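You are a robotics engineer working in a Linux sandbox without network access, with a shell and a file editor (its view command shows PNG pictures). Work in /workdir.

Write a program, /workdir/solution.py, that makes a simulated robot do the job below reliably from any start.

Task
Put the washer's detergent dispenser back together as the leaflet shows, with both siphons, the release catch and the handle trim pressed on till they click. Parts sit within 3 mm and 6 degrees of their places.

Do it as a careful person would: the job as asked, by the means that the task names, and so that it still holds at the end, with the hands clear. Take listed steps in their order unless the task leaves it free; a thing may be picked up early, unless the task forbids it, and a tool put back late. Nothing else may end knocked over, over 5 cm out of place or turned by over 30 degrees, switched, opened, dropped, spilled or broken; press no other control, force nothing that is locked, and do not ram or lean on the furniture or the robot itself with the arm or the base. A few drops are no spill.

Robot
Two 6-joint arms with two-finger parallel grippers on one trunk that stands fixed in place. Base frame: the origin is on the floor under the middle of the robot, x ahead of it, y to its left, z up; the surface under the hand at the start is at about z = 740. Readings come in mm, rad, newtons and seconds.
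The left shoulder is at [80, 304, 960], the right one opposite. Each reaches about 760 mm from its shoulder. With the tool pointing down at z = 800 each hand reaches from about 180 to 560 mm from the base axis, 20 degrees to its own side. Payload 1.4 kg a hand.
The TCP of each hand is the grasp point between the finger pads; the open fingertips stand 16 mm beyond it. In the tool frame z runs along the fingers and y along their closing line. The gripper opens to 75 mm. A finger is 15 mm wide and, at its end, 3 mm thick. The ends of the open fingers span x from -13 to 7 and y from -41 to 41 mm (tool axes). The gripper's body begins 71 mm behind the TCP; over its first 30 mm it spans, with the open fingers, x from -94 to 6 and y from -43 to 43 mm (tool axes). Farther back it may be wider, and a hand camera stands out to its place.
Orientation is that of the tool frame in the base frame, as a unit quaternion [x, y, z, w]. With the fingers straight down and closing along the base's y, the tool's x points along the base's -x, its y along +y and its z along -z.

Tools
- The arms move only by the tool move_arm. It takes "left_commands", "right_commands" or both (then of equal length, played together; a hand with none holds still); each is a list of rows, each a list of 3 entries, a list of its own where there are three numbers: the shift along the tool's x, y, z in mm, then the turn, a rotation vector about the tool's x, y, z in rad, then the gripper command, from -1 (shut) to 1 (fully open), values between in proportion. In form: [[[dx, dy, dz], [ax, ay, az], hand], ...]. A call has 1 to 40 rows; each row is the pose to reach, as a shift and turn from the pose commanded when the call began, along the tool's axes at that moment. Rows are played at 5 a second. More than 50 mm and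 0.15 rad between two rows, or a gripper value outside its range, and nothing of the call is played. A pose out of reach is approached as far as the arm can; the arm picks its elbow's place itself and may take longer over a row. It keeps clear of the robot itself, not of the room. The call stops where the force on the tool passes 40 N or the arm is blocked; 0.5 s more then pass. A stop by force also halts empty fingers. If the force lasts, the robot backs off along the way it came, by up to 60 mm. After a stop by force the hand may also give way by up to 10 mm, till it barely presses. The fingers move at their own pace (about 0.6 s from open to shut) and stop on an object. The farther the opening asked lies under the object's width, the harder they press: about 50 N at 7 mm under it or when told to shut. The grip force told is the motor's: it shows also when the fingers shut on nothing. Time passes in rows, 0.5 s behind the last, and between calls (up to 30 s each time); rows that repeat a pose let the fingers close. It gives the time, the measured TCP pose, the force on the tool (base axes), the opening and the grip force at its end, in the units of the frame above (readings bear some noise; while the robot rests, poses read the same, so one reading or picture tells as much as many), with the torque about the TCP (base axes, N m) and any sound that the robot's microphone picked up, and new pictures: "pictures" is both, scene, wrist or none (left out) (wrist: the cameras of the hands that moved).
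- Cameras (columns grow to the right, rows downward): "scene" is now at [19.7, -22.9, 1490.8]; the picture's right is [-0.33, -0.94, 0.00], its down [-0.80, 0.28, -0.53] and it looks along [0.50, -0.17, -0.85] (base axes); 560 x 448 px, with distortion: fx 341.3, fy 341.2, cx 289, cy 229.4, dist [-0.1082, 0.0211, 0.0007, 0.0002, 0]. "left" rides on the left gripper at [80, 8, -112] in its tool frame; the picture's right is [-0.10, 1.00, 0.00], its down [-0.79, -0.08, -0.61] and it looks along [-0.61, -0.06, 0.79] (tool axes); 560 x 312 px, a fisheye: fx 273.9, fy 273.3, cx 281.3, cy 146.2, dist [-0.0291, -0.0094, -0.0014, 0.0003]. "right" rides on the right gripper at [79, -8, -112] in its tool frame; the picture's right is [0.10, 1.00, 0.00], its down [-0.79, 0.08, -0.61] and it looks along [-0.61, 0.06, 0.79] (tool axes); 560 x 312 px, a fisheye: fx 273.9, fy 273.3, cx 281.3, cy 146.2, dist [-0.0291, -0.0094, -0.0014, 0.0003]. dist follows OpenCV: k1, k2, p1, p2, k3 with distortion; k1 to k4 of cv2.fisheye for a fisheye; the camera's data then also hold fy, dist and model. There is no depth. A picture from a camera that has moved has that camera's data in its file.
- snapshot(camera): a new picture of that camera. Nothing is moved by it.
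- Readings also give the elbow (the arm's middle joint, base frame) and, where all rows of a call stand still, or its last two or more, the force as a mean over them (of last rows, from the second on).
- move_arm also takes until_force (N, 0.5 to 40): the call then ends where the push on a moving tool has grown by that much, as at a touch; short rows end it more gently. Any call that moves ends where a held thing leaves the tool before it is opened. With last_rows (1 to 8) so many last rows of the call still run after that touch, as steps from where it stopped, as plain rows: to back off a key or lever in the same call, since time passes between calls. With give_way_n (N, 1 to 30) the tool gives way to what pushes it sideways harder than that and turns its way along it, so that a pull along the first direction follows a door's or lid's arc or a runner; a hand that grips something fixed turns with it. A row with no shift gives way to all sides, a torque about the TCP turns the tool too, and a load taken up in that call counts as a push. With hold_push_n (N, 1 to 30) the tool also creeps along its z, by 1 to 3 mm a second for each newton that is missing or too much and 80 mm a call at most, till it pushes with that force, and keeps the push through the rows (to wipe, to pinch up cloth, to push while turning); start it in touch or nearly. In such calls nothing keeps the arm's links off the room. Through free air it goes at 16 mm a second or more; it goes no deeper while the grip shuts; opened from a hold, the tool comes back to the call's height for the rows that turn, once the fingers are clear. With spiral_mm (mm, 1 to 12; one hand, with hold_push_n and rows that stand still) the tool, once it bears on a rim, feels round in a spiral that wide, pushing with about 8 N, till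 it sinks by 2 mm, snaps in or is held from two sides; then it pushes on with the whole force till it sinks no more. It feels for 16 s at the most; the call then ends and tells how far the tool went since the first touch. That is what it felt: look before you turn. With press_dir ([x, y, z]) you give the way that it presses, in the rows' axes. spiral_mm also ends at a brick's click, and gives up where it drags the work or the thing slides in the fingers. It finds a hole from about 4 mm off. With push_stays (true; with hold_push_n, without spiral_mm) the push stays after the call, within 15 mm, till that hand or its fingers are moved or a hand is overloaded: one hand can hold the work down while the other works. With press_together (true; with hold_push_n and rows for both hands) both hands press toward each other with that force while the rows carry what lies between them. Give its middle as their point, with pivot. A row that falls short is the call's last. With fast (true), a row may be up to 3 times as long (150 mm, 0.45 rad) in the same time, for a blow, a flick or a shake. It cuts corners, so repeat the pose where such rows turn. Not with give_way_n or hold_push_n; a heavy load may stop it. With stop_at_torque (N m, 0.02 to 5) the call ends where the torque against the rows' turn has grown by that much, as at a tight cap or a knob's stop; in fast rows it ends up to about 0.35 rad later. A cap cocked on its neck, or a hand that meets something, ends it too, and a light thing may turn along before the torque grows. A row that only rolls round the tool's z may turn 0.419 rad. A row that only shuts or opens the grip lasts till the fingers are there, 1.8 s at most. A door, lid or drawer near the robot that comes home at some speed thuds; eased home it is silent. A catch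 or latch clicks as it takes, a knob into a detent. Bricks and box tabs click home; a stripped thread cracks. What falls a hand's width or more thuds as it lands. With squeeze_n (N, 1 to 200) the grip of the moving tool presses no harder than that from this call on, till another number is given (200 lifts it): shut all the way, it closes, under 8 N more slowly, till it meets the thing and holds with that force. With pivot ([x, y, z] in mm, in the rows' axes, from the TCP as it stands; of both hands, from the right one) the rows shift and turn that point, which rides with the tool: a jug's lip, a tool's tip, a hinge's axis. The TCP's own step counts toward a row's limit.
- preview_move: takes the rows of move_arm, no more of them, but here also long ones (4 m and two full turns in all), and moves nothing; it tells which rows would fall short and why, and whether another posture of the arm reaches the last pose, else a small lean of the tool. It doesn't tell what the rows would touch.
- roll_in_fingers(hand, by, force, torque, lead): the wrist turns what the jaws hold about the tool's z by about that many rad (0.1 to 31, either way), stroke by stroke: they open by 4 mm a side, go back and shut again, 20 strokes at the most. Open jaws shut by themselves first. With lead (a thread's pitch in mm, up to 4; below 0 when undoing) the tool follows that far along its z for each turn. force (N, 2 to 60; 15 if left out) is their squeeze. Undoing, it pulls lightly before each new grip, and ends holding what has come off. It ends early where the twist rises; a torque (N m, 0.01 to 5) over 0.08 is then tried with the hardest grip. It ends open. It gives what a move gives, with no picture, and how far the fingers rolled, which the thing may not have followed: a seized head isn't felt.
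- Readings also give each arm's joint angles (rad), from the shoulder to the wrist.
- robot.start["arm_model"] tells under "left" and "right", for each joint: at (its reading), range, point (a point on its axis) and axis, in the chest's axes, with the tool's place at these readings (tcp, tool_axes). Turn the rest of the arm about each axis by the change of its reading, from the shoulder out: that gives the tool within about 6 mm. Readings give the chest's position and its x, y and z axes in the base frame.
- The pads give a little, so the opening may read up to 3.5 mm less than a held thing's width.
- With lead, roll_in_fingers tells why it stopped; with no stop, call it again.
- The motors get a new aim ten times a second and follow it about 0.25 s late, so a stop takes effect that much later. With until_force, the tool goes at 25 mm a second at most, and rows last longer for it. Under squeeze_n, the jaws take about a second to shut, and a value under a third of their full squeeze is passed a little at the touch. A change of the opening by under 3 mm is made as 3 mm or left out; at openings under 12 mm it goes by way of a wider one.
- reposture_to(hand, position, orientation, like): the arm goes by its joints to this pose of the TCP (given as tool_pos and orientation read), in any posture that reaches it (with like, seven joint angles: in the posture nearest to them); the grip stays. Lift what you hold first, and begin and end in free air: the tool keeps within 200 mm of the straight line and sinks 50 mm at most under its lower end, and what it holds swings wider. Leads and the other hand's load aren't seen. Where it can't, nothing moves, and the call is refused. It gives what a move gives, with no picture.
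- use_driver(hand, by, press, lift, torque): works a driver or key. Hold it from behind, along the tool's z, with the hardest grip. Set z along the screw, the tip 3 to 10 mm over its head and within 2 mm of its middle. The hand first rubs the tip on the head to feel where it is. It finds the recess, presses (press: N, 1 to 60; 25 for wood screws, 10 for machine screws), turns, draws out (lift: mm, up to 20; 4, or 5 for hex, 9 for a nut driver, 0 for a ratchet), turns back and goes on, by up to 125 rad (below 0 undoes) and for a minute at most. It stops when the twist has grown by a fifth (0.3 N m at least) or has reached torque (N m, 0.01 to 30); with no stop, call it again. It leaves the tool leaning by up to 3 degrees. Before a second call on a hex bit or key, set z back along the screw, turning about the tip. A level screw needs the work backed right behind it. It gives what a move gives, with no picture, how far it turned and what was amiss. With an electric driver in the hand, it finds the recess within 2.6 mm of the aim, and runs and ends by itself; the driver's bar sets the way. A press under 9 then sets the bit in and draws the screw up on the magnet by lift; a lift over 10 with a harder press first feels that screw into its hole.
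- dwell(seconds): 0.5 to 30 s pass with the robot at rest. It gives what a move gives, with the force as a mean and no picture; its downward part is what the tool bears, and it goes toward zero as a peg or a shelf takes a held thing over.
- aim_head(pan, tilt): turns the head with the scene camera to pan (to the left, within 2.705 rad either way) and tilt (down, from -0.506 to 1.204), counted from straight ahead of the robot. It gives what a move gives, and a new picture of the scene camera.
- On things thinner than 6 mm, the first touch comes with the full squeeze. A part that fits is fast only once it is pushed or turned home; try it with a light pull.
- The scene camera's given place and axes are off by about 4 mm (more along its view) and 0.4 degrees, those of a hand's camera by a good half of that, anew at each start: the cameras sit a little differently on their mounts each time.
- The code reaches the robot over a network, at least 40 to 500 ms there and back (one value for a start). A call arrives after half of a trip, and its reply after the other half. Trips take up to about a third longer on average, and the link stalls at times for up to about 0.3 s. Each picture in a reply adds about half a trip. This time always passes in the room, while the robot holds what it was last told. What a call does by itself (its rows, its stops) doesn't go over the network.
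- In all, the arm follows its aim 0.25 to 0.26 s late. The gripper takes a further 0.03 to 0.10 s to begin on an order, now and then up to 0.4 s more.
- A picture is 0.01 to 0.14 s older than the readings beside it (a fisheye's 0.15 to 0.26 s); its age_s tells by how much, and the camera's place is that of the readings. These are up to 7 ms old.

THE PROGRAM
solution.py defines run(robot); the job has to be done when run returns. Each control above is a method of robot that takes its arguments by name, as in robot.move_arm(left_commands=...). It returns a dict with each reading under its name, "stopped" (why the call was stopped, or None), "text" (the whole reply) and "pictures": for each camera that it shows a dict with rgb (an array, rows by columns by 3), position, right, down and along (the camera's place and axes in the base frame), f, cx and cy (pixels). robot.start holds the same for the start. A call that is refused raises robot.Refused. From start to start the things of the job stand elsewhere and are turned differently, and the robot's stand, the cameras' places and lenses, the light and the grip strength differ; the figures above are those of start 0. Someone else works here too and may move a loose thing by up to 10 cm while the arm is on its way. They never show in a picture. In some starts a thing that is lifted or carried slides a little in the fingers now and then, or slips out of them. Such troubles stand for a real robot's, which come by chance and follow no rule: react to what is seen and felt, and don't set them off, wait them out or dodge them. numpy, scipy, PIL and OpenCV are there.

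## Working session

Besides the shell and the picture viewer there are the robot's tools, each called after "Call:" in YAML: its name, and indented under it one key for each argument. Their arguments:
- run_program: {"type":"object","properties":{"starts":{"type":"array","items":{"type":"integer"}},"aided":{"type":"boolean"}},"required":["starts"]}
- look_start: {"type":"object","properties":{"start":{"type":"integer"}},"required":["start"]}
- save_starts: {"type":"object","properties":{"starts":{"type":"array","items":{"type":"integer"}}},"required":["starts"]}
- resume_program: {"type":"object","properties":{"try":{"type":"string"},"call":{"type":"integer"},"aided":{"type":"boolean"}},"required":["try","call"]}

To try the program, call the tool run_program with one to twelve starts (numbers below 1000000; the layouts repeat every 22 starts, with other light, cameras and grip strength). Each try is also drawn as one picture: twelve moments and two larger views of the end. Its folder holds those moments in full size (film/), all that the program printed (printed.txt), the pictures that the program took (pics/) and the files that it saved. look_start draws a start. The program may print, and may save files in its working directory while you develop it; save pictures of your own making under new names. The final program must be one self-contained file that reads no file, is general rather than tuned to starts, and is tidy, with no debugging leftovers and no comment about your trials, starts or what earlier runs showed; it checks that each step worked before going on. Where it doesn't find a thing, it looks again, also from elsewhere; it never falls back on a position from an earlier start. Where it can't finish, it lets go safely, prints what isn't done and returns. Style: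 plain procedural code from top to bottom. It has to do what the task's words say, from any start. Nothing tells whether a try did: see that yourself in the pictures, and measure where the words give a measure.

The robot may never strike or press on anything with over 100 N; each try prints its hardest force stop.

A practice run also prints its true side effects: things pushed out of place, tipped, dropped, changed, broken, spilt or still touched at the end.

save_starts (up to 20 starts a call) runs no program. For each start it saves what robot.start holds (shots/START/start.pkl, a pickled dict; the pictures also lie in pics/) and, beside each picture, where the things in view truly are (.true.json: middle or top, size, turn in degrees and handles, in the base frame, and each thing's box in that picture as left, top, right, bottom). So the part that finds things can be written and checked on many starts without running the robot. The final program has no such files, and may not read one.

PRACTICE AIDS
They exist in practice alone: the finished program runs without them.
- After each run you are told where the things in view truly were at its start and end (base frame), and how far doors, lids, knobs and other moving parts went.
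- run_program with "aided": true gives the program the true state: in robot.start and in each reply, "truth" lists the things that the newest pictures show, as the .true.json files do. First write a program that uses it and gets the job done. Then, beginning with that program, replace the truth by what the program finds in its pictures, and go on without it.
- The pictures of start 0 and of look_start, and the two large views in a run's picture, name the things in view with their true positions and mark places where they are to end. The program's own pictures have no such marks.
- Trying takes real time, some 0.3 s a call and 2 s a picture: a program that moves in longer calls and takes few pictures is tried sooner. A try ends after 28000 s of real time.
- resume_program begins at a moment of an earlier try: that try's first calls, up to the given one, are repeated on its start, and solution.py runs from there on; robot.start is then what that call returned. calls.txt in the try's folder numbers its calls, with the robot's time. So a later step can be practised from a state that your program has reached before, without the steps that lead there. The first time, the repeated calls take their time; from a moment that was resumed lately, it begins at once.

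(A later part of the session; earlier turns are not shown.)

```bash
cd /workdir && cat src/p8*.py | tail -n +421; cat src/p9*.py
```

```text
    put_down(robot, hand, *plan_laying_by(hand, np.copysign(55 * DEG, streaks @ np.arange(-4.5, 5))))
    attempts.pop(('seat', 'handle trim'), None)


# ---------------------------------------------------------------- fitting

OFFSET_STEP = 0.25
OFFSETS = (np.moveaxis(np.indices((73, 73)), 0, -1) - 36) * OFFSET_STEP


def off_seat(hand, seat):
    """How far the held part is from its seat, along the dispenser's axes."""
    return (inv(places['dispenser']) @ tool(hand) @ hands[hand]['held'] - seat)[:3, 3]


def tool_over(hand, seat, offset):
    return places['dispenser'] @ shifted(seat, offset) @ inv(hands[hand]['held'])


def finger_room(hand, seat):
    """How far the fingers stay above everything when the part is home as it sits in the hand now."""
    state, T = hands[hand], tool_over(hand, seat, (0, 0, 0))
    clear = headroom(apply(T, finger_points(state['width'] + 3)), heights(all_but(state['load'])))
    LOG('    finger room', clear, arm_cost(hand, T, 0)) if clear < 0 else None  # DEV
    return clear if np.isfinite(arm_cost(hand, T, 0)) else -np.inf


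def see_dispenser(view, reach):
    """Measures the dispenser, and by its panel once that is on, as the trim goes there; gives whether it is in its place."""
    fit = see(view, 'dispenser', reach, (-3, 0, 3) if reach > 4 else (0,), 2)
    if fit <= 0.5 and reach < 14:
        fit = see(view, 'dispenser', 14, (-4, 0, 4), 2)
    if 'front panel' in seated and see(view, 'front panel', 6, (0,), 1, 0.65) > 0.65:
        place('dispenser', places['front panel'] @ inv(seated['front panel']))
        fit += 0.3
    view['fit'] = fit  # DEV
    return fit > 0.5


def see_both(view, seat, reach=4.0):
    """Measures the held part and the dispenser; gives whether both are still there."""
    hand = view['hand']
    if has_lost(hand):
        return False
    found = see_dispenser(view, reach)
    see_load(view, off_seat(hand, seat)[2] > PARTS[hands[hand]['load']][1] - 4)
    LOG('  ins %.2f %.2f' % (view['fit'], view['load fit']), off_seat(hand, seat), to_step(inv(places['dispenser'] @ seat) @ tool(hand) @ hands[hand]['held'])[3:] / DEG, 'hand', hands[hand]['width'], fmt(hands[hand]['held'] @ inv(hands[hand]['grip'])))  # DEV
    SHOW(view, 'ins')  # DEV
    return found


def likeliest_spot(landings, sinks, error, sight, play):
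    """Where the guide most likely is, given where the part came down so far and what share of the way in it sank there.

    Pictures err mostly along the line of sight, so an error in the guide's height also tells of one sideways.
    """
    away = OFFSETS - 0.7 * np.clip(error, -4, 4) * sight[:2] / max(sight[2], 60)
    along, across = away @ unit(sight[:2]), away @ unit(np.cross(Z, sight)[:2])
    scatters = (0.8, 1.9, 1.0), (0.2, 3.5, 2.5)
    odds = sum(share / (a * b) * np.exp(-0.5 * ((along / a) ** 2 + (across / b) ** 2)) for share, a, b in scatters)
    for landing, sink in zip(landings, sinks):
        distance = np.linalg.norm((OFFSETS - landing[:2]) / play, axis=-1)
        slips_in, catches = (0.01 + 0.92 / (1 + np.exp(5 * (distance - reach))) for reach in (1, 2))
        odds = odds * (slips_in if sink > 1 else (0.05 + catches) * (1 - slips_in / 2) if sink > 0.6 else 1 - slips_in)
    odds = cv2.GaussianBlur(odds, (0, 0), sigmaX=0.7 * play[1] / OFFSET_STEP, sigmaY=0.7 * play[0] / OFFSET_STEP)
    return OFFSETS[np.unravel_index(odds.argmax(), odds.shape)]


def seek(robot, hand, seat, view):
    """Taps the part lightly on its guide, spot by spot, till it sinks onto it; gives the height it sank from, or None."""
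    state = hands[hand]
    _, entry, play = PARTS[state['load']]
    landings, spot, level, tries, drop = [], np.zeros(2), entry - 2.0, 0, 0.55 * min(entry, 8)
    while len(landings) < 30:
        if not see_both(view, seat) or finger_room(hand, seat) < -3 - 0.3 * entry:
            break
        hover, trim, tries = off_seat(hand, seat), lag(hand), tries + 1
        if hover[2] > max(level, entry) + 19:  # something beside the guide holds the part up
            break
        if tries > 3 or (np.linalg.norm(hover[:2] - spot) < 0.3 + 0.4 * tries + 0.6 * bool(landings) and hover[2] < max(level, entry) + 8):
            lower(robot, hand, hover[2] - level + 5)
            if level - 5.5 < off_seat(hand, seat)[2] < level - 1 + 3 * (not landings):
                lower(robot, hand, 4)
            landed = off_seat(hand, seat)
            LOG('  tap', spot, landed, 'level %.1f' % level)  # DEV
            if landed[2] < level - drop:
                return level
            landings.append((hover + landed) / 2 * (1, 1, 0) + Z * landed[2])
            tops = np.array(landings)[:, 2]
            top = np.median(tops[tops > tops.max() - 2.5])
            sight = (inv(places['dispenser']) @ view['pose'])[:3, 3] - seat[:3, 3] - Z * entry
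            level, tries = max(top, entry - 2 - len(landings)), 0
            spot = likeliest_spot(landings, (level - tops) / drop, (top - entry) * (top > entry - 3.5), sight, play)
        view = come_again(robot, hand, trim @ tool_over(hand, seat, (*spot, max(level, entry) + 5)))
    return None


def press(robot, hand, most, travel_left):
    """Presses straight down, harder and harder and with a little sway, till it clicks or gives way; then eases off."""
    state = hands[hand]
    start, first, aside = state['aim'], state['read'][:3, 3], np.zeros(3)
    for k, newtons in enumerate(np.arange(5, most + 6, 2.5)):
        if heard['click']:
            break
        sway = 1.5 * np.array([np.cos(2.4 * k), np.sin(2.4 * k), 0])
        felt = bear(robot, hand, aside + sway - Z * newtons)
        aside += 0.5 * (felt + sway) * (1, 1, 0)
        moved = state['read'][:3, 3] - first
        LOG('  press %.0f' % newtons, felt, moved, heard['click'])  # DEV
        if state['short'] or felt[2] > most or -moved[2] > travel_left + 0.25 * newtons or np.linalg.norm(moved[:2]) > 8:
            break
    if not state['short']:
        eased = shifted(start, state['read'][:3, 3] - first)
        play(robot, hand, line(hand, state['aim'], eased, 8) + [eased] * 2)


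def insert(robot, hand, seat):
    """Brings the held part down its guide in the dispenser; gives whether it got there."""
    name, entry = hands[hand]['load'], PARTS[hands[hand]['load']][1]
    standoff = -Y * 11 * (name == 'front panel')  # keeps its lower edge off the dispenser's rim
    for attempt in range(2):
        view = travel(robot, hand, tool_over(hand, seat, standoff + Z * (entry + 25)))
        see_landmarks(view)
        if see_both(view, seat, 14):
            break
        if has_lost(hand) or attempt:
            return False
        survey(robot, ['dispenser'])
        if 'dispenser' not in places or finger_room(hand, seat) == -np.inf:
            return False
    landmarks.pop('dispenser', None)
    heard['click'] = False
    level = seek(robot, hand, seat, step_to(robot, hand, tool_over(hand, seat, standoff + Z * (entry + 5))))
    if level is not None:
        home = np.clip(level - entry, 0, 4)  # the pictures put the seat as much too low as they do the guide's top
        slide(robot, hand, shifted(tool(hand), -places['dispenser'][:3, 2] * (off_seat(hand, seat)[2] - home)), 4)
        touch_down(robot, hand, 4)
        if off_seat(hand, seat)[2] > home + 4.5 and finger_room(hand, seat) > 0:
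            press(robot, hand, 8, off_seat(hand, seat)[2])
            touch_down(robot, hand, 3)
        see_both(hand_view(robot, hand, {}), seat)
        off = off_seat(hand, seat)
        if not has_lost(hand) and off[2] < home + max(5, 0.5 * entry) and np.linalg.norm(off[:2]) < max(6, 0.4 * min(entry, 22)):
            lower(robot, hand, -5)
            return True
    slide(robot, hand, shifted(tool(hand), Z * max(10, entry + 20 - off_seat(hand, seat)[2])), 6)
    return False


def press_on_top(robot, hand, name, seat):
    """Presses a part that sits on its guide home with the shut fingertips."""
    set_jaws(robot, hand, 0)
    axes, view = tool(hand)[:3, :3], hand_view(robot, hand, {})
    tip = axes @ (1.5 - np.clip(40 * axes[2, 0], -4, 4), 0, 16)
    for height in (20, 8, 8):
        see_dispenser(view, 6)
        target = pose(apply(places['dispenser'] @ seat, Z * (SHAPE[name]['size'][2] + height)) - tip, axes)
        view = come_again(robot, hand, lag(hand) @ target)
    SHOW(view, 'top')  # DEV
    touch_down(robot, hand, 6)
    press(robot, hand, 33, 3)
    lower(robot, hand, -5)
    return step_to(robot, hand, shifted(tool(hand), Z * 50))


def see_on_seat(view, name, seat):
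    """Looks for a part on its seat, then above it and askew; gives how well it fits and whether it is home."""
    home = places['dispenser'] @ seat
    set_screens(view, name)
    frame = pose(apply(home, SHAPE[name]['middle']))
    T, fit, _ = best_fit(view, name, [home], frame, 5, (1.7, 1.7, 1), (0.4, 0.4, 5))
    for lift in np.arange(3, PARTS[name][1] + 4, 6) if fit < 0.75 else ():
        other, better, _ = best_fit(view, name, [shifted(home, Z * lift)], frame, 8, (3, 3, 3), (4, 4, 6))
        if better > max(fit + 0.2, 0.6):
            T, fit = other, better - 0.1
    place(name, T)
    off = to_step(inv(home) @ T)
    LOG('  home? %s %.2f' % (name, fit), fmt(to_pose(off)))  # DEV
    SHOW(view, 'home')  # DEV
    return fit, np.linalg.norm(off[:2]) < 5.5 and off[2] < 3.5 and np.linalg.norm(off[3:]) < 6 * DEG


def sits_home(robot, hand, view, name, seat):
    """Whether the part is seen on its seat, in this view or else in others; its place is noted as it is seen."""
    poses, sight, cost = viewpoints(hand, apply(places['dispenser'] @ seat, SHAPE[name]['middle']), 170, [name, 'dispenser'])
    for attempt in range(3):
        fit, home = see_on_seat(view, name, seat) if see_dispenser(view, 8) else (0, False)
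        if (home and fit > 0.55 - 0.1 * attempt) or (attempt and fit > 0.6) or attempt == 2 or not len(poses):
            return home and fit > 0.3
        k = cost.argmin()
        cost += 2 * (sight @ sight[k] > 0.85)
        view = look_from(robot, hand, poses[k])


def square_up(robot, hand, view, name, seat, gap):
    """Grips a part again that has turned on its peg as it was let go, which turns it back into line."""
    for _ in range(3):
        if heard['click'] or not see_dispenser(view, 8) or see_on_seat(view, name, seat)[0] < 0.6:
            break
        if abs(to_step(inv(places['dispenser'] @ seat) @ places[name])[5]) < 2.5 * DEG:
            break
        LOG('SQUARE')  # DEV
        for height in (20, 2.5):
            come_again(robot, hand, lag(hand) @ tool_over(hand, seat, Z * height))
        SHOW(VIEW, 'square')  # DEV
        set_jaws(robot, hand, 0)
        view = let_go(robot, hand, gap)


def make_fast(robot, hand, seat, gap):
    """Lets go of the part in its guide and sees to it that it is home; gives whether it is."""
    name = hands[hand]['load']
    place(name, places['dispenser'] @ seat)
    view = let_go(robot, hand, gap)
    if name not in CLICKING:
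        return sits_home(robot, hand, view, name, seat)
    if name == 'release catch':
        square_up(robot, hand, view, name, seat, gap)
    for _ in range(3):
        if not heard['click']:
            view = press_on_top(robot, hand, name, seat)
    if see_dispenser(view, 8):
        see_on_seat(view, name, seat)
    return heard['click']


# ---------------------------------------------------------------- the job

THINGS = ['leaflet', 'dispenser', 'front panel', 'rest', 'gel flap', 'bleach baffle', 'softener cover', 'release catch',
          'blue siphon', 'green siphon', 'handle trim']
LEAFLET_STEPS = [SIPHONS, ['softener cover'], ['release catch'], PLATES, ['front panel'], ['handle trim']]
TRIM_ON_SIDE = 14.1  # the fingers shut farther than this only on the trim's height, not on its width


def carry_out(robot, move):
    """Picks a thing up and puts it down or in, as planned."""
    globals()['MOVE'] = move  # DEV
    hand, name = move['hand'], move['name']
    if not pick(robot, move):
        return
    if 'sweep' in move:
        sweep(robot, hand, move['goal'], *move['sweep'])
        return
    if name == 'handle trim' and (hands[hand]['width'] < TRIM_ON_SIDE or len(attempts.get(('seat', name), ())) > 1):
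        roll_trim(robot, hand)
        return
    if not move['home']:
        put_down(robot, hand, move['goal'], move['gap'])
        return
    attempts.setdefault(('seat', name), []).append((hand, (places['dispenser'] @ move['goal'] @ move['held'])[:3, :3]))
    if not insert(robot, hand, move['goal']):
        LOG('PUT BACK', name)  # DEV
        put_down(robot, hand, *plan_laying_by(hand))
    elif make_fast(robot, hand, move['goal'], move['gap']):
        del attempts['seat', name]
        seated[name] = move['goal']
        place('dispenser', places['dispenser'])
        LOG('SEATED', name, 'clicked', heard['click'], 't=%.0f' % NOW[0])  # DEV


def move_aside(robot, name, cells_wanted, body):
    move = plan_part(name, body, cells_wanted) if find(robot, name) else None
    if move:
        carry_out(robot, move)
    return move is not None


def arrange_dispenser(robot, worth):
    """Stands the dispenser where the hands can best work on it, if that is worth so much; gives whether anything was moved."""
    moved = False
    for _ in range(8):
        move = plan_dispenser(worth) if 'dispenser' in places else None
        if move is None:
            break
        site = ground_under(apply(move['goal'], DISPENSER_GROUND))
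        in_way = [name for name in in_the_way(site) if not is_over_dispenser(name)]
        if not in_way:
            carry_out(robot, move)
            find(robot, 'dispenser')
            worth = max(worth, 1.5)
        elif not move_aside(robot, in_way[0], site, move['goal']):
            break
        moved = True
    return moved


def draw_nearer(robot, name):
    """Works at getting a part that is hard to take to a better place; gives whether there was a way to try."""
    move = plan_raking(name) if is_far_out(name) and find(robot, 'front panel') else None
    if move:
        carry_out(robot, move)
    return move is not None or drag(robot, name)


def fit_part(robot, name):
    """Brings a part home, making room first where it has to; gives whether it is home."""
    for attempt in range(24):
        if name in seated or not ('dispenser' in places or find(robot, 'dispenser')) or not find(robot, name):
            break
        if attempt % 4 < 3 and draw_nearer(robot, name):
            continue
        move = plan_part(name, places['dispenser'])
        if move:
            carry_out(robot, move)
            continue
        needed = room_to_take_plates()
        in_way = [other for other in in_the_way(needed) if other not in PLATES] if name in PLATES else []
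        made_room = move_aside(robot, in_way[0], needed, places['dispenser']) if in_way else arrange_dispenser(robot, 5)
        if not (made_room or draw_nearer(robot, name)):
            break
    return name in seated


def fit_step(robot, names):
    """Does one step of the leaflet, in which a part that can't be had yet waits for the other; gives whether it is done."""
    return any([fit_part(robot, name) for name in names]) and all(fit_part(robot, name) for name in names)


def check_all(robot):
    """Looks whether the cover and the plates have stayed on their seats; those that haven't count as loose again."""
    hand = min(hands, key=lambda hand: np.linalg.norm(middle_of('dispenser') - arm_base(hand)))
    poses, _, cost = viewpoints(hand, middle_of('dispenser'), 215, ['dispenser', *PARTS])
    for name in [name for name in seated if name in HUES and name not in CLICKING and len(poses)]:
        if not sits_home(robot, hand, look_from(robot, hand, poses[cost.argmin()]), name, seated[name]):
            del seated[name]


def clear_hands(robot):
    """Puts down whatever is still held and parks both arms."""
    for hand, state in hands.items():
        if state['load']:
            put_down(robot, hand, *plan_laying_by(hand))
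    for hand in hands:
        park(robot, hand)


def assemble(robot):
    clear_hands(robot)
    survey(robot, [name for name in THINGS if name not in places])
    if 'dispenser' in places and not seated:
        arrange_dispenser(robot, 0)
    if all(fit_step(robot, names) for names in LEAFLET_STEPS):
        check_all(robot)
        for name in PARTS:
            fit_part(robot, name)


def report(robot):
    undone = [name for name in PARTS if name not in seated]
    print('Not fitted: ' + ', '.join(undone) if undone else 'All parts are fitted.')
    if 'dispenser' in places:
        x, y, _ = middle_of('dispenser')
        if not see_dispenser(make_view(robot.aim_head(pan=np.arctan2(y, x), tilt=0.98)['pictures']['scene']), 14):
            print('With the hands clear, the dispenser is not seen where it was left.')


def run(robot):
    wake(robot)
    for stage in (assemble, clear_hands, report):
        for _ in range(3):
            try:
                stage(robot)
                break
            except Exception as trouble:
                import traceback; LOG('CRASH', traceback.format_exc())  # DEV
                print('A step could not be taken:', repr(trouble))
    LOG('t=%.0f' % NOW[0], '\n' + '.' * 2500)  # DEV
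```

```bash
cd /workdir && cat src/p6*.py; cat src/p4*.py
```

```text
# ---------------------------------------------------------------- the room

CELL, MAP_CORNER, MAP_SHAPE = 2.0, np.array([-100.0, -900.0]), (620, 900)
GRID = np.dstack([*(np.indices(MAP_SHAPE) * CELL + MAP_CORNER[:, None, None] + CELL / 2), np.full(MAP_SHAPE, TABLE_Z)])
room = {'bare': np.zeros(MAP_SHAPE, bool), 'floor': np.full(MAP_SHAPE, TABLE_Z + 160, np.float32)}
ruled_out = []


def cells(points):
    index = ((points[..., :2] - MAP_CORNER) / CELL).astype(int)
    return np.clip(index[..., 0], 0, MAP_SHAPE[0] - 1), np.clip(index[..., 1], 0, MAP_SHAPE[1] - 1)


def disc(radius):
    size = 2 * int(round(radius / CELL)) + 1
    return cv2.getStructuringElement(cv2.MORPH_ELLIPSE, (size, size))


def hull_of(mask):
    return cv2.fillConvexPoly(np.zeros(mask.shape, np.uint8), cv2.convexHull(cv2.findNonZero(mask.astype(np.uint8))), 1) > 0


def ground_under(points):
    """The cells under the hull of some points."""
    mask = np.zeros(MAP_SHAPE, bool)
    mask[cells(points)] = True
    return hull_of(mask)


def blue_of_table(view):
    blue = cv2.GaussianBlur(view['log'][..., 2] - view['log'][..., 0], (0, 0), 1) > 0.2
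    _, labels, sizes, _ = cv2.connectedComponentsWithStats(cv2.morphologyEx(blue.astype(np.uint8), cv2.MORPH_OPEN, disc(4)))
    return labels == 1 + sizes[1:, cv2.CC_STAT_AREA].argmax()


def see_table(view):
    """Notes where the table is bare and how far it goes. Beyond it and the robot there may be walls."""
    pixels = project(view, apply(inv(view['pose']), GRID.reshape(-1, 3))).reshape(*MAP_SHAPE, 2)
    room['bare'] |= (sample(blue_of_table(view).astype(np.float32), pixels) > 0.5) & in_picture(view, pixels)
    room['table'] = hull_of(room['bare'])
    x, y = GRID[..., 0], np.abs(GRID[..., 1])
    room['floor'] = np.where(hull_of(room['table'] | ((x < 300) & (y < 530))), TABLE_Z, 1400).astype(np.float32)
    room['floor'][(x < 160) & (y < 410)] = 895


def heights(things, floor=None):
    """The height of whatever stands on each cell."""
    top = (room['floor'] if floor is None else floor).copy()
    for name, T in things.items():
        points = apply(T, SHAPE[name]['skin'])
        np.maximum.at(top, cells(points), points[:, 2].astype(np.float32))
    return top


def resting(name, up, yaw, spot):
    """The pose of a thing that rests with its middle over a spot: on the table, the slotted rest or the dispenser's floor or rim."""
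    R, level = turn(Z * yaw) @ turn(aligning(np.array(up, float) + 1e-9 * X, Z)), TABLE_Z
    if name in PARTS and is_over('rest', spot):
        level += 6
    elif name in PARTS and is_over('dispenser', spot):
        level = places['dispenser'][2, 3] + (50 if name == 'front panel' else 3)
    middle, lowest = R @ SHAPE[name]['middle'], (SHAPE[name]['corners'] @ R[2]).min()
    return pose((spot[0] - middle[0], spot[1] - middle[1], level - lowest), R)


def is_over(base, spot, margin=0):
    return base in places and (np.abs(apply(inv(places[base]), (*spot[:2], TABLE_Z))[:2]) < SHAPE[base]['size'][:2] / 2 + margin).all()


def is_over_dispenser(name):
    x, y, _ = apply(inv(places['dispenser']), middle_of(name)) if name in PARTS and 'dispenser' in places else np.full(3, np.inf)
    return abs(x) < 78 and -112 < y < 95


def is_on_guide(name):
    return is_over_dispenser(name) and np.linalg.norm(apply(inv(places['dispenser']), middle_of(name))[:2] - PARTS[name][0][:2]) < 8


def settled(name, T):
    """The nearest of a thing's ways to rest."""
    R = T[:3, :3]
    if name in SIPHONS and abs(R[2, 2]) < 0.7:
        R = np.array([Z, unit(np.cross(R[:, 2], Z)), unit(R[:, 2] * (1, 1, 0))]).T
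    elif name in PLATES and R[2, :2].min() < -0.7:
        R = R @ HALF_TURN[:3, :3]
    up = max(RESTS[name], key=lambda up: R[2] @ up)
    spin = turn(aligning(R @ up, Z)) @ R @ resting(name, up, 0, (0, 0))[:3, :3].T
    return resting(name, up, np.arctan2(spin[1, 0], spin[0, 0]), apply(T, SHAPE[name]['middle']))


def settle(name):
    place(name, settled(name, places[name]))


def is_propped(name, T):
    """Whether a part at this pose lies on or against something, rather than in one of its ways to rest."""
    rest, middle = settled(name, T), SHAPE[name]['middle']
    axis = 2 if name in SIPHONS else slice(3)
    tilt = np.abs(np.abs(T[2, axis]) - np.abs(rest[2, axis])).max()
    return name in PARTS and (tilt > 0.12 or apply(T - rest, middle)[2] > 12)


def looseness(name):
    """How many times less sure than on the bare table a thing's height and tilt are: it may have one end on the slotted rest."""
    by_rest = name in PARTS and name not in PLATES and is_over('rest', middle_of(name), SHAPE[name]['size'].max() / 2)
    return 3 if by_rest or is_propped(name, places[name]) else 1


def unexplained(view, name):
    """A map of where the picture shows something of the thing's colour that isn't yet known."""
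    like, table = likeness(view, name), blue_of_table(view)
    weight = like.copy() if name in HUES else (~table & (like > np.median(like[table]) + 0.4)).astype(np.float32)
    known = [(T, SHAPE[other]['corners']) for other, T in places.items()
             if other != name and (other != 'rest' or name == 'handle trim') and (name not in HUES or other == 'leaflet')]
    if name in SIPHONS and 'dispenser' in places:
        known += [(places['dispenser'], skin((x - 8, x + 8, y - 8, y + 8, low, high), 99)) for x, y, _, low, high in POSTS]
    for T, corners in known:
        cv2.fillConvexPoly(weight, cv2.convexHull(project(view, apply(inv(view['pose']) @ T, corners)).astype(np.int32)), 0)
    return weight


def likely_spots(view, name):
    """Points over the table where the thing may be."""
    width = np.sort(SHAPE[name]['size'])[1] * view['f'] / (view['pose'][2, 3] - TABLE_Z + 100)
    weight = cv2.GaussianBlur(unexplained(view, name) * hull_of(blue_of_table(view)), (0, 0), min(width / 4, 3 if name in HUES else 8))
    level, least, spots = TABLE_Z + min(SHAPE[name]['size'][2] / 2, 130), max(0.04, 0.25 * weight.max()), []
    while weight.max() > least and len(spots) < 24:
        pixel = cv2.minMaxLoc(weight)[3]
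        cv2.circle(weight, pixel, int(np.clip(width / 2, 9, 30)), 0, -1)
        ray, eye = view['pose'][:3, :3] @ rays(view, pixel), view['pose'][:3, 3]
        if ray[2] < -0.3:
            spots.append(eye + ray * (level - eye[2]) / ray[2])
    return spots


def may_lie(name, T):
    """Whether a thing may lie so: not under or behind the leaflet or in the dispenser's walls, nor where it was sought in vain."""
    middle = apply(T, SHAPE[name]['middle'])
    x, y, _ = apply(inv(places['leaflet']), middle) if name != 'leaflet' and 'leaflet' in places else np.full(3, np.inf)
    if name == 'front panel' and is_over('dispenser', middle, -3) and middle[2] < places['dispenser'][2, 3] + 44:
        return False
    if name in PARTS and is_over('dispenser', middle, 20):
        if within(SHAPE['dispenser']['bulk'], apply(inv(places['dispenser']) @ T, SHAPE[name]['edges'][:, 0])).mean() > 0.25:
            return False
    return not (abs(x) < 235 and y > -15) and all(np.linalg.norm(middle - spot) > 25 for spot in ruled_out)


def locate(view, name, spots, reach, ups):
    """Tries every turn of the thing, in each way to rest, within reach mm of the spots; gives the best fit and its pose."""
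    set_screens(view, name)
    to_camera, size = inv(view['pose']), SHAPE[name]['size'].max()
    scale = view['f'] / np.linalg.norm(spots[0] - view['pose'][:3, 3])
    step, count = np.clip(max(size / 25, reach / 20) * scale, 1.2, 6), 36 if size > 80 else 18
    fits, level = [(0.0, 0.0, resting(name, ups[0], 0, spots[0]))], spread((30, 30, 2), 1, to_camera)[:3, :3]
    for up in ups:
        guesses = [to_camera @ resting(name, up, yaw, spot) for spot in spots for yaw in np.arange(count) * 2 * np.pi / count]
        found = [view['pose'] @ T for _, T, _ in search(view, name, guesses, level, reach * scale, step)]
        for T in [T for T in found if may_lie(name, T)][:8 if len(ups) == 1 else 5]:
            middle = apply(T, SHAPE[name]['middle'])
            turns = [turned(T, Z * angle / count, middle) for angle in (-2, 0, 2)]
            T, fit, _ = best_fit(view, name, turns, pose(middle), 6 / scale, (8, 8, 2), (0.8, 0.8, 5))
            fits.append((fit + sum(row[0] for row in search(view, name, [to_camera @ T], level, 0, 1.5)), fit, T))
    return max(fits, key=lambda item: item[0])[1:]


def colour_patch(view, name):
    """The pixels of a large patch of a part's colour that lies on the table near its known place."""
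    if (name, 'patch') not in view['maps']:
        _, labels, sizes, centres = cv2.connectedComponentsWithStats((unexplained(view, name) > 0.5).astype(np.uint8))
        eye, sight = view['pose'][:3, 3], rays(view, centres) @ view['pose'][:3, :3].T
        spots, sizes = eye + sight * (TABLE_Z + 30 - eye[2]) / np.minimum(sight[:, 2:], -0.01), np.r_[0, sizes[1:, cv2.CC_STAT_AREA]]
        away = np.linalg.norm(spots - middle_of(name), axis=1)
        merit = np.minimum(sizes, 2000) / (60 + away) * ((sizes > 150) & (away < 160) & room['table'][cells(spots)])
        view['maps'][name, 'patch'] = np.argwhere((labels > 0) & (labels == merit.argmax()))[:, ::-1]
    return view['maps'][name, 'patch']


def credible(view, name, fit, T):
    """A fit with its pose, rated lower where it leaves much of the part's colour unexplained, or little of the trim in sight."""
    seen = inv(view['pose']) @ T
    if name == 'handle trim':
        fit *= min(1, outline(view, name, seen)[4] / 0.6)
    elif name in HUES and len(colour_patch(view, name)):
        points, (u, v) = apply(seen, SHAPE[name]['skin'][::3]), colour_patch(view, name).T
        pixels = project(view, points[~screened(view, seen, points)]).astype(np.int32)
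        covered = np.zeros(view['rgb'].shape[:2], np.uint8)
        if len(pixels):
            cv2.fillConvexPoly(covered, cv2.convexHull(pixels), 1)
        fit *= min(1, 0.2 + covered[v, u].mean())
    return fit, T


def colour_shows(view, name):
    """Whether a part's colour fills much of its outline, as it does also where gloss hides its edges."""
    pixels = project(view, apply(inv(view['pose']) @ places[name], SHAPE[name]['skin'][::7]))
    return name in HUES and np.mean(sample(likeness(view, name), pixels) * in_picture(view, pixels)) > 0.4


def poses_like(view, name, patch, attitudes):
    """For each attitude the pose in which the thing is about as wide as a patch of pixels in all directions, the likest first."""
    eye, sight = view['pose'][:3, 3], rays(view, patch) @ view['pose'][:3, :3].T
    ahead = unit(sight.mean(0))
    ways = turn(np.arange(16)[:, None] * ahead * np.pi / 8) @ unit(np.cross(ahead, X))
    points = SHAPE[name]['edges'][::3, 0] if name in SIPHONS else SHAPE[name]['corners']
    points, far = (points - SHAPE[name]['middle']) @ np.swapaxes(attitudes, 1, 2), (TABLE_Z + 40 - eye[2]) / ahead[2]
    seen, model = (sight @ ways.T / (sight @ ahead)[:, None]).max(0), (points @ ways.T / (far + points @ ahead)[..., None]).max(1)
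    centred = np.eye(16) - ways @ ways.T / 8
    scale = model @ centred @ seen / np.sum(model @ centred * model, 1)
    rest = seen - scale[:, None] * model
    middle = eye + (ahead + rest @ ways / 8) * far / scale[:, None]
    height = middle[:, 2] + points[..., 2].min(1) - TABLE_Z
    order = np.argsort(np.abs(rest @ centred).mean(1) + (np.abs(height - 32) > 45))
    return pose(middle - attitudes @ SHAPE[name]['middle'], attitudes)[order]


def locate_propped(view, name):
    """Fits a coloured part to its patch, level on the dispenser's rim or in any attitude; gives the best fit and its pose."""
    patch, eye, to_camera, fits = colour_patch(view, name), view['pose'][:3, 3], inv(view['pose']), []
    level = np.array([resting(name, up, yaw, (0, 0))[:3, :3] for up in RESTS[name] for yaw in np.arange(72) * np.pi / 36])
    guesses = [(T, 0.12, 10, 10) for T in poses_like(view, name, patch, Rotation.random(4000, random_state=0).as_matrix())[:24]]
    for T in poses_like(view, name, patch, level)[:24]:
        middle, rise = apply(T, SHAPE[name]['middle']), places['dispenser'][2, 3] + 50 - apply(T, SHAPE[name]['corners'])[:, 2].min()
        if abs(rise) < 20 and is_over('dispenser', middle, 10):
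            guesses.append((shifted(T, (middle - eye) * rise / (middle - eye)[2]), 0, 2, 4))
    props = obstacles(all_but(name))[1]
    for T, unlikely, millimetres, degrees in guesses:
        known = spread((8, 8, millimetres), (degrees, degrees, 10), inv(T) @ pose(apply(T, SHAPE[name]['middle'])))
        T, fit, _ = refine(view, name, to_camera @ T, to_camera @ T, known, (8, 6, 4, 3, 2, 2, 1.5))
        T = view['pose'] @ T
        points = apply(T, SHAPE[name]['edges'][:, 0])
        borne = (props[cells(points)] > np.maximum(points[:, 2] - 8, TABLE_Z)).any() and points[:, 2].min() > TABLE_Z - 8
        unlikely += 0.2 * (name == 'softener cover' and T[2, 2] < 0)
        fits.append(credible(view, name, (fit - unlikely) * borne * may_lie(name, T), T))
    return max(fits, key=lambda item: item[0])


def see_room(view, names):
    """Looks for the named things in a picture that shows much of the table."""
    for name in names:
        spots, reach = likely_spots(view, name), np.clip(np.sort(SHAPE[name]['size'])[1] / 2, 14, 70)
        best = 0.5
        for ups in (RESTS[name][:1], RESTS[name][1:]):
            if spots and ups and best < 0.7:
                fit, T = locate(view, name, spots, reach, ups)
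                if fit > best:
                    best, places[name] = fit + 0.1 * (fit < 0.6), T
                    settle(name)
        LOG('room', name, '%.2f' % best, middle_of(name) if name in places else None)  # DEV
    plates = [middle_of(name) for name in PLATES if name in places]
    if 'rest' in names and 'rest' in places and plates and apply(inv(places['rest']), plates)[:, 1].mean() > 0:
        places['rest'] = places['rest'] @ HALF_TURN


# ---------------------------------------------------------------- moving

hands = {'left': {}, 'right': {}}
heard = {'click': False}


def true_pose_at(hand, read, drift=None):
    """Where the tool truly is at a reading; the drift is an offset of each joint and a shift of the whole arm."""
    drift = hands[hand]['drift'] if drift is None else drift
    return shifted(tool_for(hand, joints_for(hand, read)[0] + drift[:6]), drift[6:])


def reading_for(hand, T):
    return tool_for(hand, room_to_move(hand, T)[0])


def room_to_move(hand, T):
    """The joint angles for true tool poses, and the room left to the nearest limit."""
    drift = hands[hand]['drift']
    return joints_for(hand, shifted(T, -drift[6:]), drift[:6])


def within_reach(hand, T):
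    """A true pose, drawn in a little where it lies at the very end of the arm's reach."""
    nearer = shifted(T, unit((arm_base(hand) - T[:3, 3]) * (1, 1, 0)) * np.arange(20)[:, None])
    return nearer[np.argmax(room_to_move(hand, nearer)[1] > 0.04)]


def tool(hand):
    return true_pose_at(hand, hands[hand]['read'])


def note(reply):
    for hand, state in hands.items():
        if hand + '_tool_pos' in reply:
            state['read'] = pose(reply[hand + '_tool_pos'], Rotation.from_quat(reply[hand + '_orientation']).as_matrix())
            state['width'], state['joints'] = reply[hand + '_gripper_width'], reply[hand + '_joint angles']
    sounds = str(reply.get('heard'))
    heard['click'] = (heard['click'] or 'snap' in sounds or 'click' in sounds) and 'pop' not in sounds
    return reply


def take_aim(robot, hand):
    """Commands the pose where the hand is, for after a move that fell short nothing tells what is commanded."""
    state = hands[hand]
    state['aim'] = shifted(state['read'], Z * 3)
    try:
        note(robot.reposture_to(hand=hand, position=state['aim'][:3, 3].tolist(), like=list(state['joints']),
                                orientation=Rotation.from_matrix(state['aim'][:3, :3]).as_quat().tolist()))
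    except robot.Refused:
        LOG('reposture refused')  # DEV
        state['aim'] = state['read']


def play(robot, hand, path, pictures='none'):
    """Sends the hand along poses as its motors read them; gives the last reply."""
    state = hands[hand]
    for first in range(0, len(path), 40):
        part = path[first:first + 40]
        steps = [to_step(inv(state['aim']) @ T) for T in part]
        rows = [[step[:3].tolist(), step[3:].tolist(), float(np.clip(state['opening'] / 37.5 - 1, -1, 1))] for step in steps]
        wanted = pictures if first + 40 >= len(path) else 'none'
        reply = note(robot.move_arm(**{hand + '_commands': rows}, pictures=wanted))
        globals()['SENT'] = part[-1]; SAID(hand, reply)  # DEV
        state['aim'] = part[-1]
        state['short'] = bool(reply['stopped']) or 'out of reach' in reply['text']
        if state['short']:
            take_aim(robot, hand)
            return dict(reply, pictures={})
    return reply


def line(hand, start, end, pace):
    """Poses on the straight way between two poses, pace mm apart, or closer where the joints have to turn far."""
    step = to_step(inv(start) @ end)
    turns = np.abs(joints_for(hand, end)[0] - joints_for(hand, start)[0]).max()
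    count = int(max(np.linalg.norm(step[:3]), 200 * np.linalg.norm(step[3:]), 200 * turns) / pace) + 1
    return [start @ to_pose(step * (k + 1) / count) for k in range(count)]


def arc(hand, start, end):
    """Poses on the way between two poses on which all joints turn evenly, easing in and out."""
    first, last = joints_for(hand, start)[0], joints_for(hand, end)[0]
    fine = np.array([tool_for(hand, q) for q in np.linspace(first, last, 13)])
    steps = np.array([to_step(inv(a) @ b) for a, b in zip(fine, fine[1:])])
    bending = abs(last[2] - first[2]) / 12 * np.linalg.norm(fine[:, :2, 2], axis=1).max()  # a leaning hand trails a fast elbow
    longest = max(np.linalg.norm(steps[:, :3], axis=1).max() / 32, np.linalg.norm(steps[:, 3:], axis=1).max() / 0.1, bending / 0.04)
    share = np.linspace(0, 1, int(12 * longest * 1.3) + 2)[1:]
    share = 0.4 * share + 0.6 * share ** 2 * (3 - 2 * share)
    return [tool_for(hand, first + (last - first) * u) for u in share]


def lag(hand):
    """What turns a true pose near the present one into the pose to command for it."""
    return hands[hand]['aim'] @ inv(tool(hand))


def slide(robot, hand, target, pace=12.0, pictures='none'):
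    """Moves the tool straight from where it truly is to a true pose."""
    path = line(hand, hands[hand]['aim'], lag(hand) @ target, pace)
    return play(robot, hand, path + path[-1:], pictures)


def lower(robot, hand, depth, pace=3.0):
    """Lowers the aim straight down; the soft arm presses on whatever stops it. Gives how far the hand sank."""
    state = hands[hand]
    level, path = state['read'][2, 3], line(hand, state['aim'], shifted(state['aim'], -Z * depth), pace)
    play(robot, hand, path + path[-1:] * 2)
    return level - state['read'][2, 3]


def touch_down(robot, hand, steps):
    """Lowers the hand by small steps till something holds it up."""
    for _ in range(steps):
        if lower(robot, hand, 4) < 1.5:
            break


def bear(robot, hand, force):
    """Makes the soft arm, held up where it is, bear with a force at its fingertips; gives the force that it feels."""
    state = hands[hand]
    q = joints_for(hand, state['read'])[0]
    levers = np.array([apply(tool_for(hand, q + nudge) - tool_for(hand, q), Z * 12) / 1e-4 for nudge in np.eye(6) * 1e-4])
    target = tool_for(hand, q + levers @ force / JOINT_STIFFNESS)
    return np.array(play(robot, hand, line(hand, state['aim'], target, 5) + [target] * 2)[hand + '_force'])


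def set_jaws(robot, hand, opening):
    hands[hand]['opening'] = opening
    play(robot, hand, [hands[hand]['aim']] * 6)
```

```bash
cd /workdir && cat src/p1*.py; cat tmp/u5.py; cat dev/ed.py; cat dev/lint.py; cat dev/chk.py
```

```text
"""Puts the washer's detergent dispenser together in the order of its leaflet.

Lengths are in mm, poses are 4x4 matrices. Every part has its origin in the middle of its
underside, with x to the right, y to the rear and z up as it sits in the dispenser.
"""
import cv2
import numpy as np
from scipy.linalg import block_diag
from scipy.spatial import ConvexHull
from scipy.spatial.transform import Rotation

TABLE_Z = 740.0
X, Y, Z = np.eye(3)
DEG = np.pi / 180
HALF_TURN = np.diag([-1.0, -1.0, 1.0, 1.0])


# ---------------------------------------------------------------- poses

def turn(vector):
    return Rotation.from_rotvec(vector).as_matrix()


def pose(place=(0, 0, 0), axes=np.eye(3)):
    place, axes = np.asarray(place, float), np.asarray(axes, float)
    T = np.zeros(np.broadcast_shapes(place.shape[:-1], axes.shape[:-2]) + (4, 4))
    T[..., :3, :3], T[..., :3, 3], T[..., 3, 3] = axes, place, 1
    return T


def inv(T):
    return np.linalg.inv(T)


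def apply(T, points):
    return np.asarray(points, float) @ np.swapaxes(T[..., :3, :3], -1, -2) + (T[:3, 3] if T.ndim == 2 else T[..., None, :3, 3])


def unit(v):
    return v / (np.linalg.norm(v, axis=-1, keepdims=True) + 1e-12)


def to_pose(step):
    return pose(step[:3], turn(step[3:]))


def to_step(T):
    return np.r_[T[:3, 3], Rotation.from_matrix(T[:3, :3]).as_rotvec()]


def shifted(T, by):
    return pose(by) @ T


def turned(T, vector, about):
    R = turn(vector)
    return pose(about - R @ about, R) @ T


def angle_between(a, b):
    return np.arccos(np.clip(np.sum(unit(a) * unit(b), -1), -1, 1))


def aligning(a, b):
    """The smallest turn that takes direction a to direction b."""
    return unit(np.cross(a, b)) * angle_between(a, b)


# ---------------------------------------------------------------- the arms

SIDE = {'left': 1.0, 'right': -1.0}
OTHER = {'left': 'right', 'right': 'left'}
DOWN = np.diag([-1.0, 1.0, -1.0])
JOINT_LOW = np.array([-2.58, -1.535, 0.035, -1.535, 0.035, -2.059])
JOINT_HIGH = np.array([3.01, 2.059, 3.054, 1.535, 3.106, 2.059])
JOINT_STIFFNESS = np.array([80, 105, 48, 9, 9, 9]) * 1e3  # N mm per rad
UPPER_ARM, FOREARM, FOREARM_RISE, WRIST_LINK, SHOULDER_OUT = 264.0, 245.0, 60.0, 74.0, 20.0
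WRIST_IN_TOOL = np.array([-44.0, 0.0, -166.3])


def arm_base(hand):
    return np.array([60.0, 300.0 * SIDE[hand], 960.0])


def joints_for(hand, T, errors=0):
    """Joint angles for tool poses, less their errors, and the room left to the nearest limit (below 0: out of reach)."""
    s, R = SIDE[hand], T[..., :3, :3]
    wrist = T[..., :3, 3] + R @ WRIST_IN_TOOL - arm_base(hand)
    swing = np.arctan2(wrist[..., 1], wrist[..., 0])
    cos, sin, along = np.cos(swing), np.sin(swing), R[..., 2]
    lean = np.arctan2(along[..., 0] * cos + along[..., 1] * sin, -along[..., 2])
    aside = np.arcsin(np.clip(along[..., 1] * cos - along[..., 0] * sin, -1, 1))
    out = np.hypot(wrist[..., 0], wrist[..., 1]) - SHOULDER_OUT - WRIST_LINK * np.sin(lean)
    up = wrist[..., 2] + WRIST_LINK * np.cos(lean)
    a, b, span = UPPER_ARM, np.hypot(FOREARM, FOREARM_RISE), np.hypot(out, up)
    bend = np.arccos(np.clip((span ** 2 - a * a - b * b) / (2 * a * b), -1, 0.99))
    shoulder = np.arctan2(out, up) - np.arctan2(b * np.sin(bend), a + b * np.cos(bend))
    elbow = bend + np.arctan2(FOREARM_RISE, FOREARM)
    level = -np.stack([np.cos(lean) * cos, np.cos(lean) * sin, np.sin(lean)], -1)
    roll = np.arctan2(np.sum(np.cross(level, R[..., 0]) * along, -1), np.sum(level * R[..., 0], -1))
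    q = np.stack([-s * swing, shoulder, elbow, np.pi - lean - shoulder - elbow, np.pi / 2 + s * aside, -s * roll], -1) - errors
    return q, np.minimum(np.minimum(q - JOINT_LOW, JOINT_HIGH - q).min(-1), (a + b - span) / 100)


def arm_points(hand, q):
    """Shoulder, elbow and the two wrist points, with the tool's axes."""
    s = SIDE[hand]
    swing, fore, lean = -s * q[0], q[1] + q[2], np.pi - q[1] - q[2] - q[3]
    out = np.cumsum([SHOULDER_OUT, UPPER_ARM * np.sin(q[1]), FOREARM * np.sin(fore) - FOREARM_RISE * np.cos(fore),
                     WRIST_LINK * np.sin(lean)])
    up = np.cumsum([0, UPPER_ARM * np.cos(q[1]), FOREARM * np.cos(fore) + FOREARM_RISE * np.sin(fore),
                    -WRIST_LINK * np.cos(lean)])
    points = arm_base(hand) + np.stack([out * np.cos(swing), out * np.sin(swing), up], 1)
    return points, turn(Z * swing) @ turn(-Y * lean) @ turn(X * s * (q[4] - np.pi / 2)) @ DOWN @ turn(-Z * s * q[5])


def tool_for(hand, q):
    points, R = arm_points(hand, q)
    return pose(points[-1] - R @ WRIST_IN_TOOL, R)


import sys,zlib; A=sys.argv; __name__='x'; exec(open('/workdir/dev/view.py').read())
def stretch(h,T):
    q=joints_for(h,T)[0]; return q[2]
for run in sorted(glob.glob('/workdir/runs/%s_*'%A[1])):
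    run=run.split('/')[-1]; V=views(run); k=0
    while k<len(V):
        if V[k]['tag']!='pick' or not V[k].get('move'): k+=1; continue
        j=k
        while j+1<len(V) and V[j+1]['tag']=='pick': j+=1
        mv=V[k]['move']; h=mv['hand']; offs=[]; qr=[]; qt=[]; mt=[]
        for d in V[k:j+1]:
            hands[h].update(d['hands'][h]); T=tool(h); offs.append(np.linalg.norm((d['places'][mv['name']]@mv['pick']-T)[:3,3])); qr.append(stretch(h,hands[h]['read'])); qt.append(stretch(h,T)); mt.append(joints_for(h,T)[1])
        ok=j+1<len(V) and V[j+1]['tag']=='lifted'
        if min(qr+qt)<0.85 or min(mt)<0.05:
            print(run[:3],run[-3:],k,mv['name'][:9].ljust(9),'read q3 %.2f-%.2f true q3 %.2f-%.2f m %.2f'%(min(qr),qr[-1],min(qt),qt[-1],min(mt)),'d4 %+.0f'%(hands[h]['drift'][3]/DEG),np.round(offs[2:]).astype(int),'' if ok else 'FAILED',flush=True)
        k=j+1
def sub(f,a,b,n=1):
    f=glob.glob('/workdir/src/%s*'%f)[0]; s=open(f).read(); assert s.count(a)>=1,(f,a); open(f,'w').write(s.replace(a,b) if n==0 else s.replace(a,b,n))
def between(f,a,b,new):
    f=glob.glob('/workdir/src/%s*'%f)[0]; s=open(f).read(); i=s.index(a); j=s.index(b,i) if b else len(s); open(f,'w').write(s[:i]+new+s[j:])
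import glob
import ast,builtins,symtable,sys
src=open('/workdir/solution.py').read(); top=symtable.symtable(src,'s','exec')
known={s.get_name() for s in top.get_symbols() if s.is_assigned() or s.is_imported() or s.is_namespace()}|set(dir(builtins))
def walk(t):
    for s in t.get_symbols():
        if s.is_global() and s.is_referenced() and s.get_name() not in known: print('undefined',t.get_name(),s.get_name())
    for c in t.get_children(): walk(c)
walk(top); print('lines',src.count('\n'),'longest',max(map(len,src.split('\n'))))
"""chk.py file : rows 'start  disp(x y z yaw) flap baffle cover panel green catch trim' from the reply's end truth"""
import sys,numpy as np
W=dict(flap=(-44.25,45,10.5),baffle=(55.25,12,10.5),cover=(11,49,32),panel=(0,-97,13),green=(55.25,56,0),catch=(-44.25,81.3,26),trim=(0,-103.8,49.5))
for l in open(sys.argv[1]):
    if not l.strip(): continue
    v=[float(x) for x in l.replace('| - |','| nan nan nan nan |').replace(',',' ').replace('|',' ').split()]; s=int(v[0]); P=np.array(v[1:]).reshape(-1,4); d=P[0]; P=P[1:]; want=np.array(list(W.values()))
    best=None
    for a in np.radians(d[3]+np.arange(-.5,.51,.1)):
        R=np.array([[np.cos(a),np.sin(a),0],[-np.sin(a),np.cos(a),0],[0,0,1]]); rel=(P[:,:3]-d[:3])@R.T; e=np.nan_to_num(rel-want)
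        A=np.r_[want[:,:2]]; t=np.linalg.lstsq(A,e[:,2],rcond=None)[0]; t=t*min(1,0.035/np.linalg.norm(t)); e[:,2]-=A@t; e[:,:2]+=want[:,2:]*t
        if best is None or (e**2).sum()<best[0]: best=((e**2).sum(),e,t)
    n=np.linalg.norm(best[1],axis=1); yaw=np.abs((P[:,3]-d[3]+90)%180-90); yaw=np.nan_to_num(yaw); yaw[4]=0; yaw[3]=abs((P[3,3]-d[3]+180)%360-180)
    print(s,'worst %.1f mm %s'%(n.max(),list(W)[n.argmax()]),'%.0f deg %s'%(yaw.max(),list(W)[yaw.argmax()]),'tilt %.1f'%np.degrees(np.linalg.norm(best[2])),n.round(1))
```

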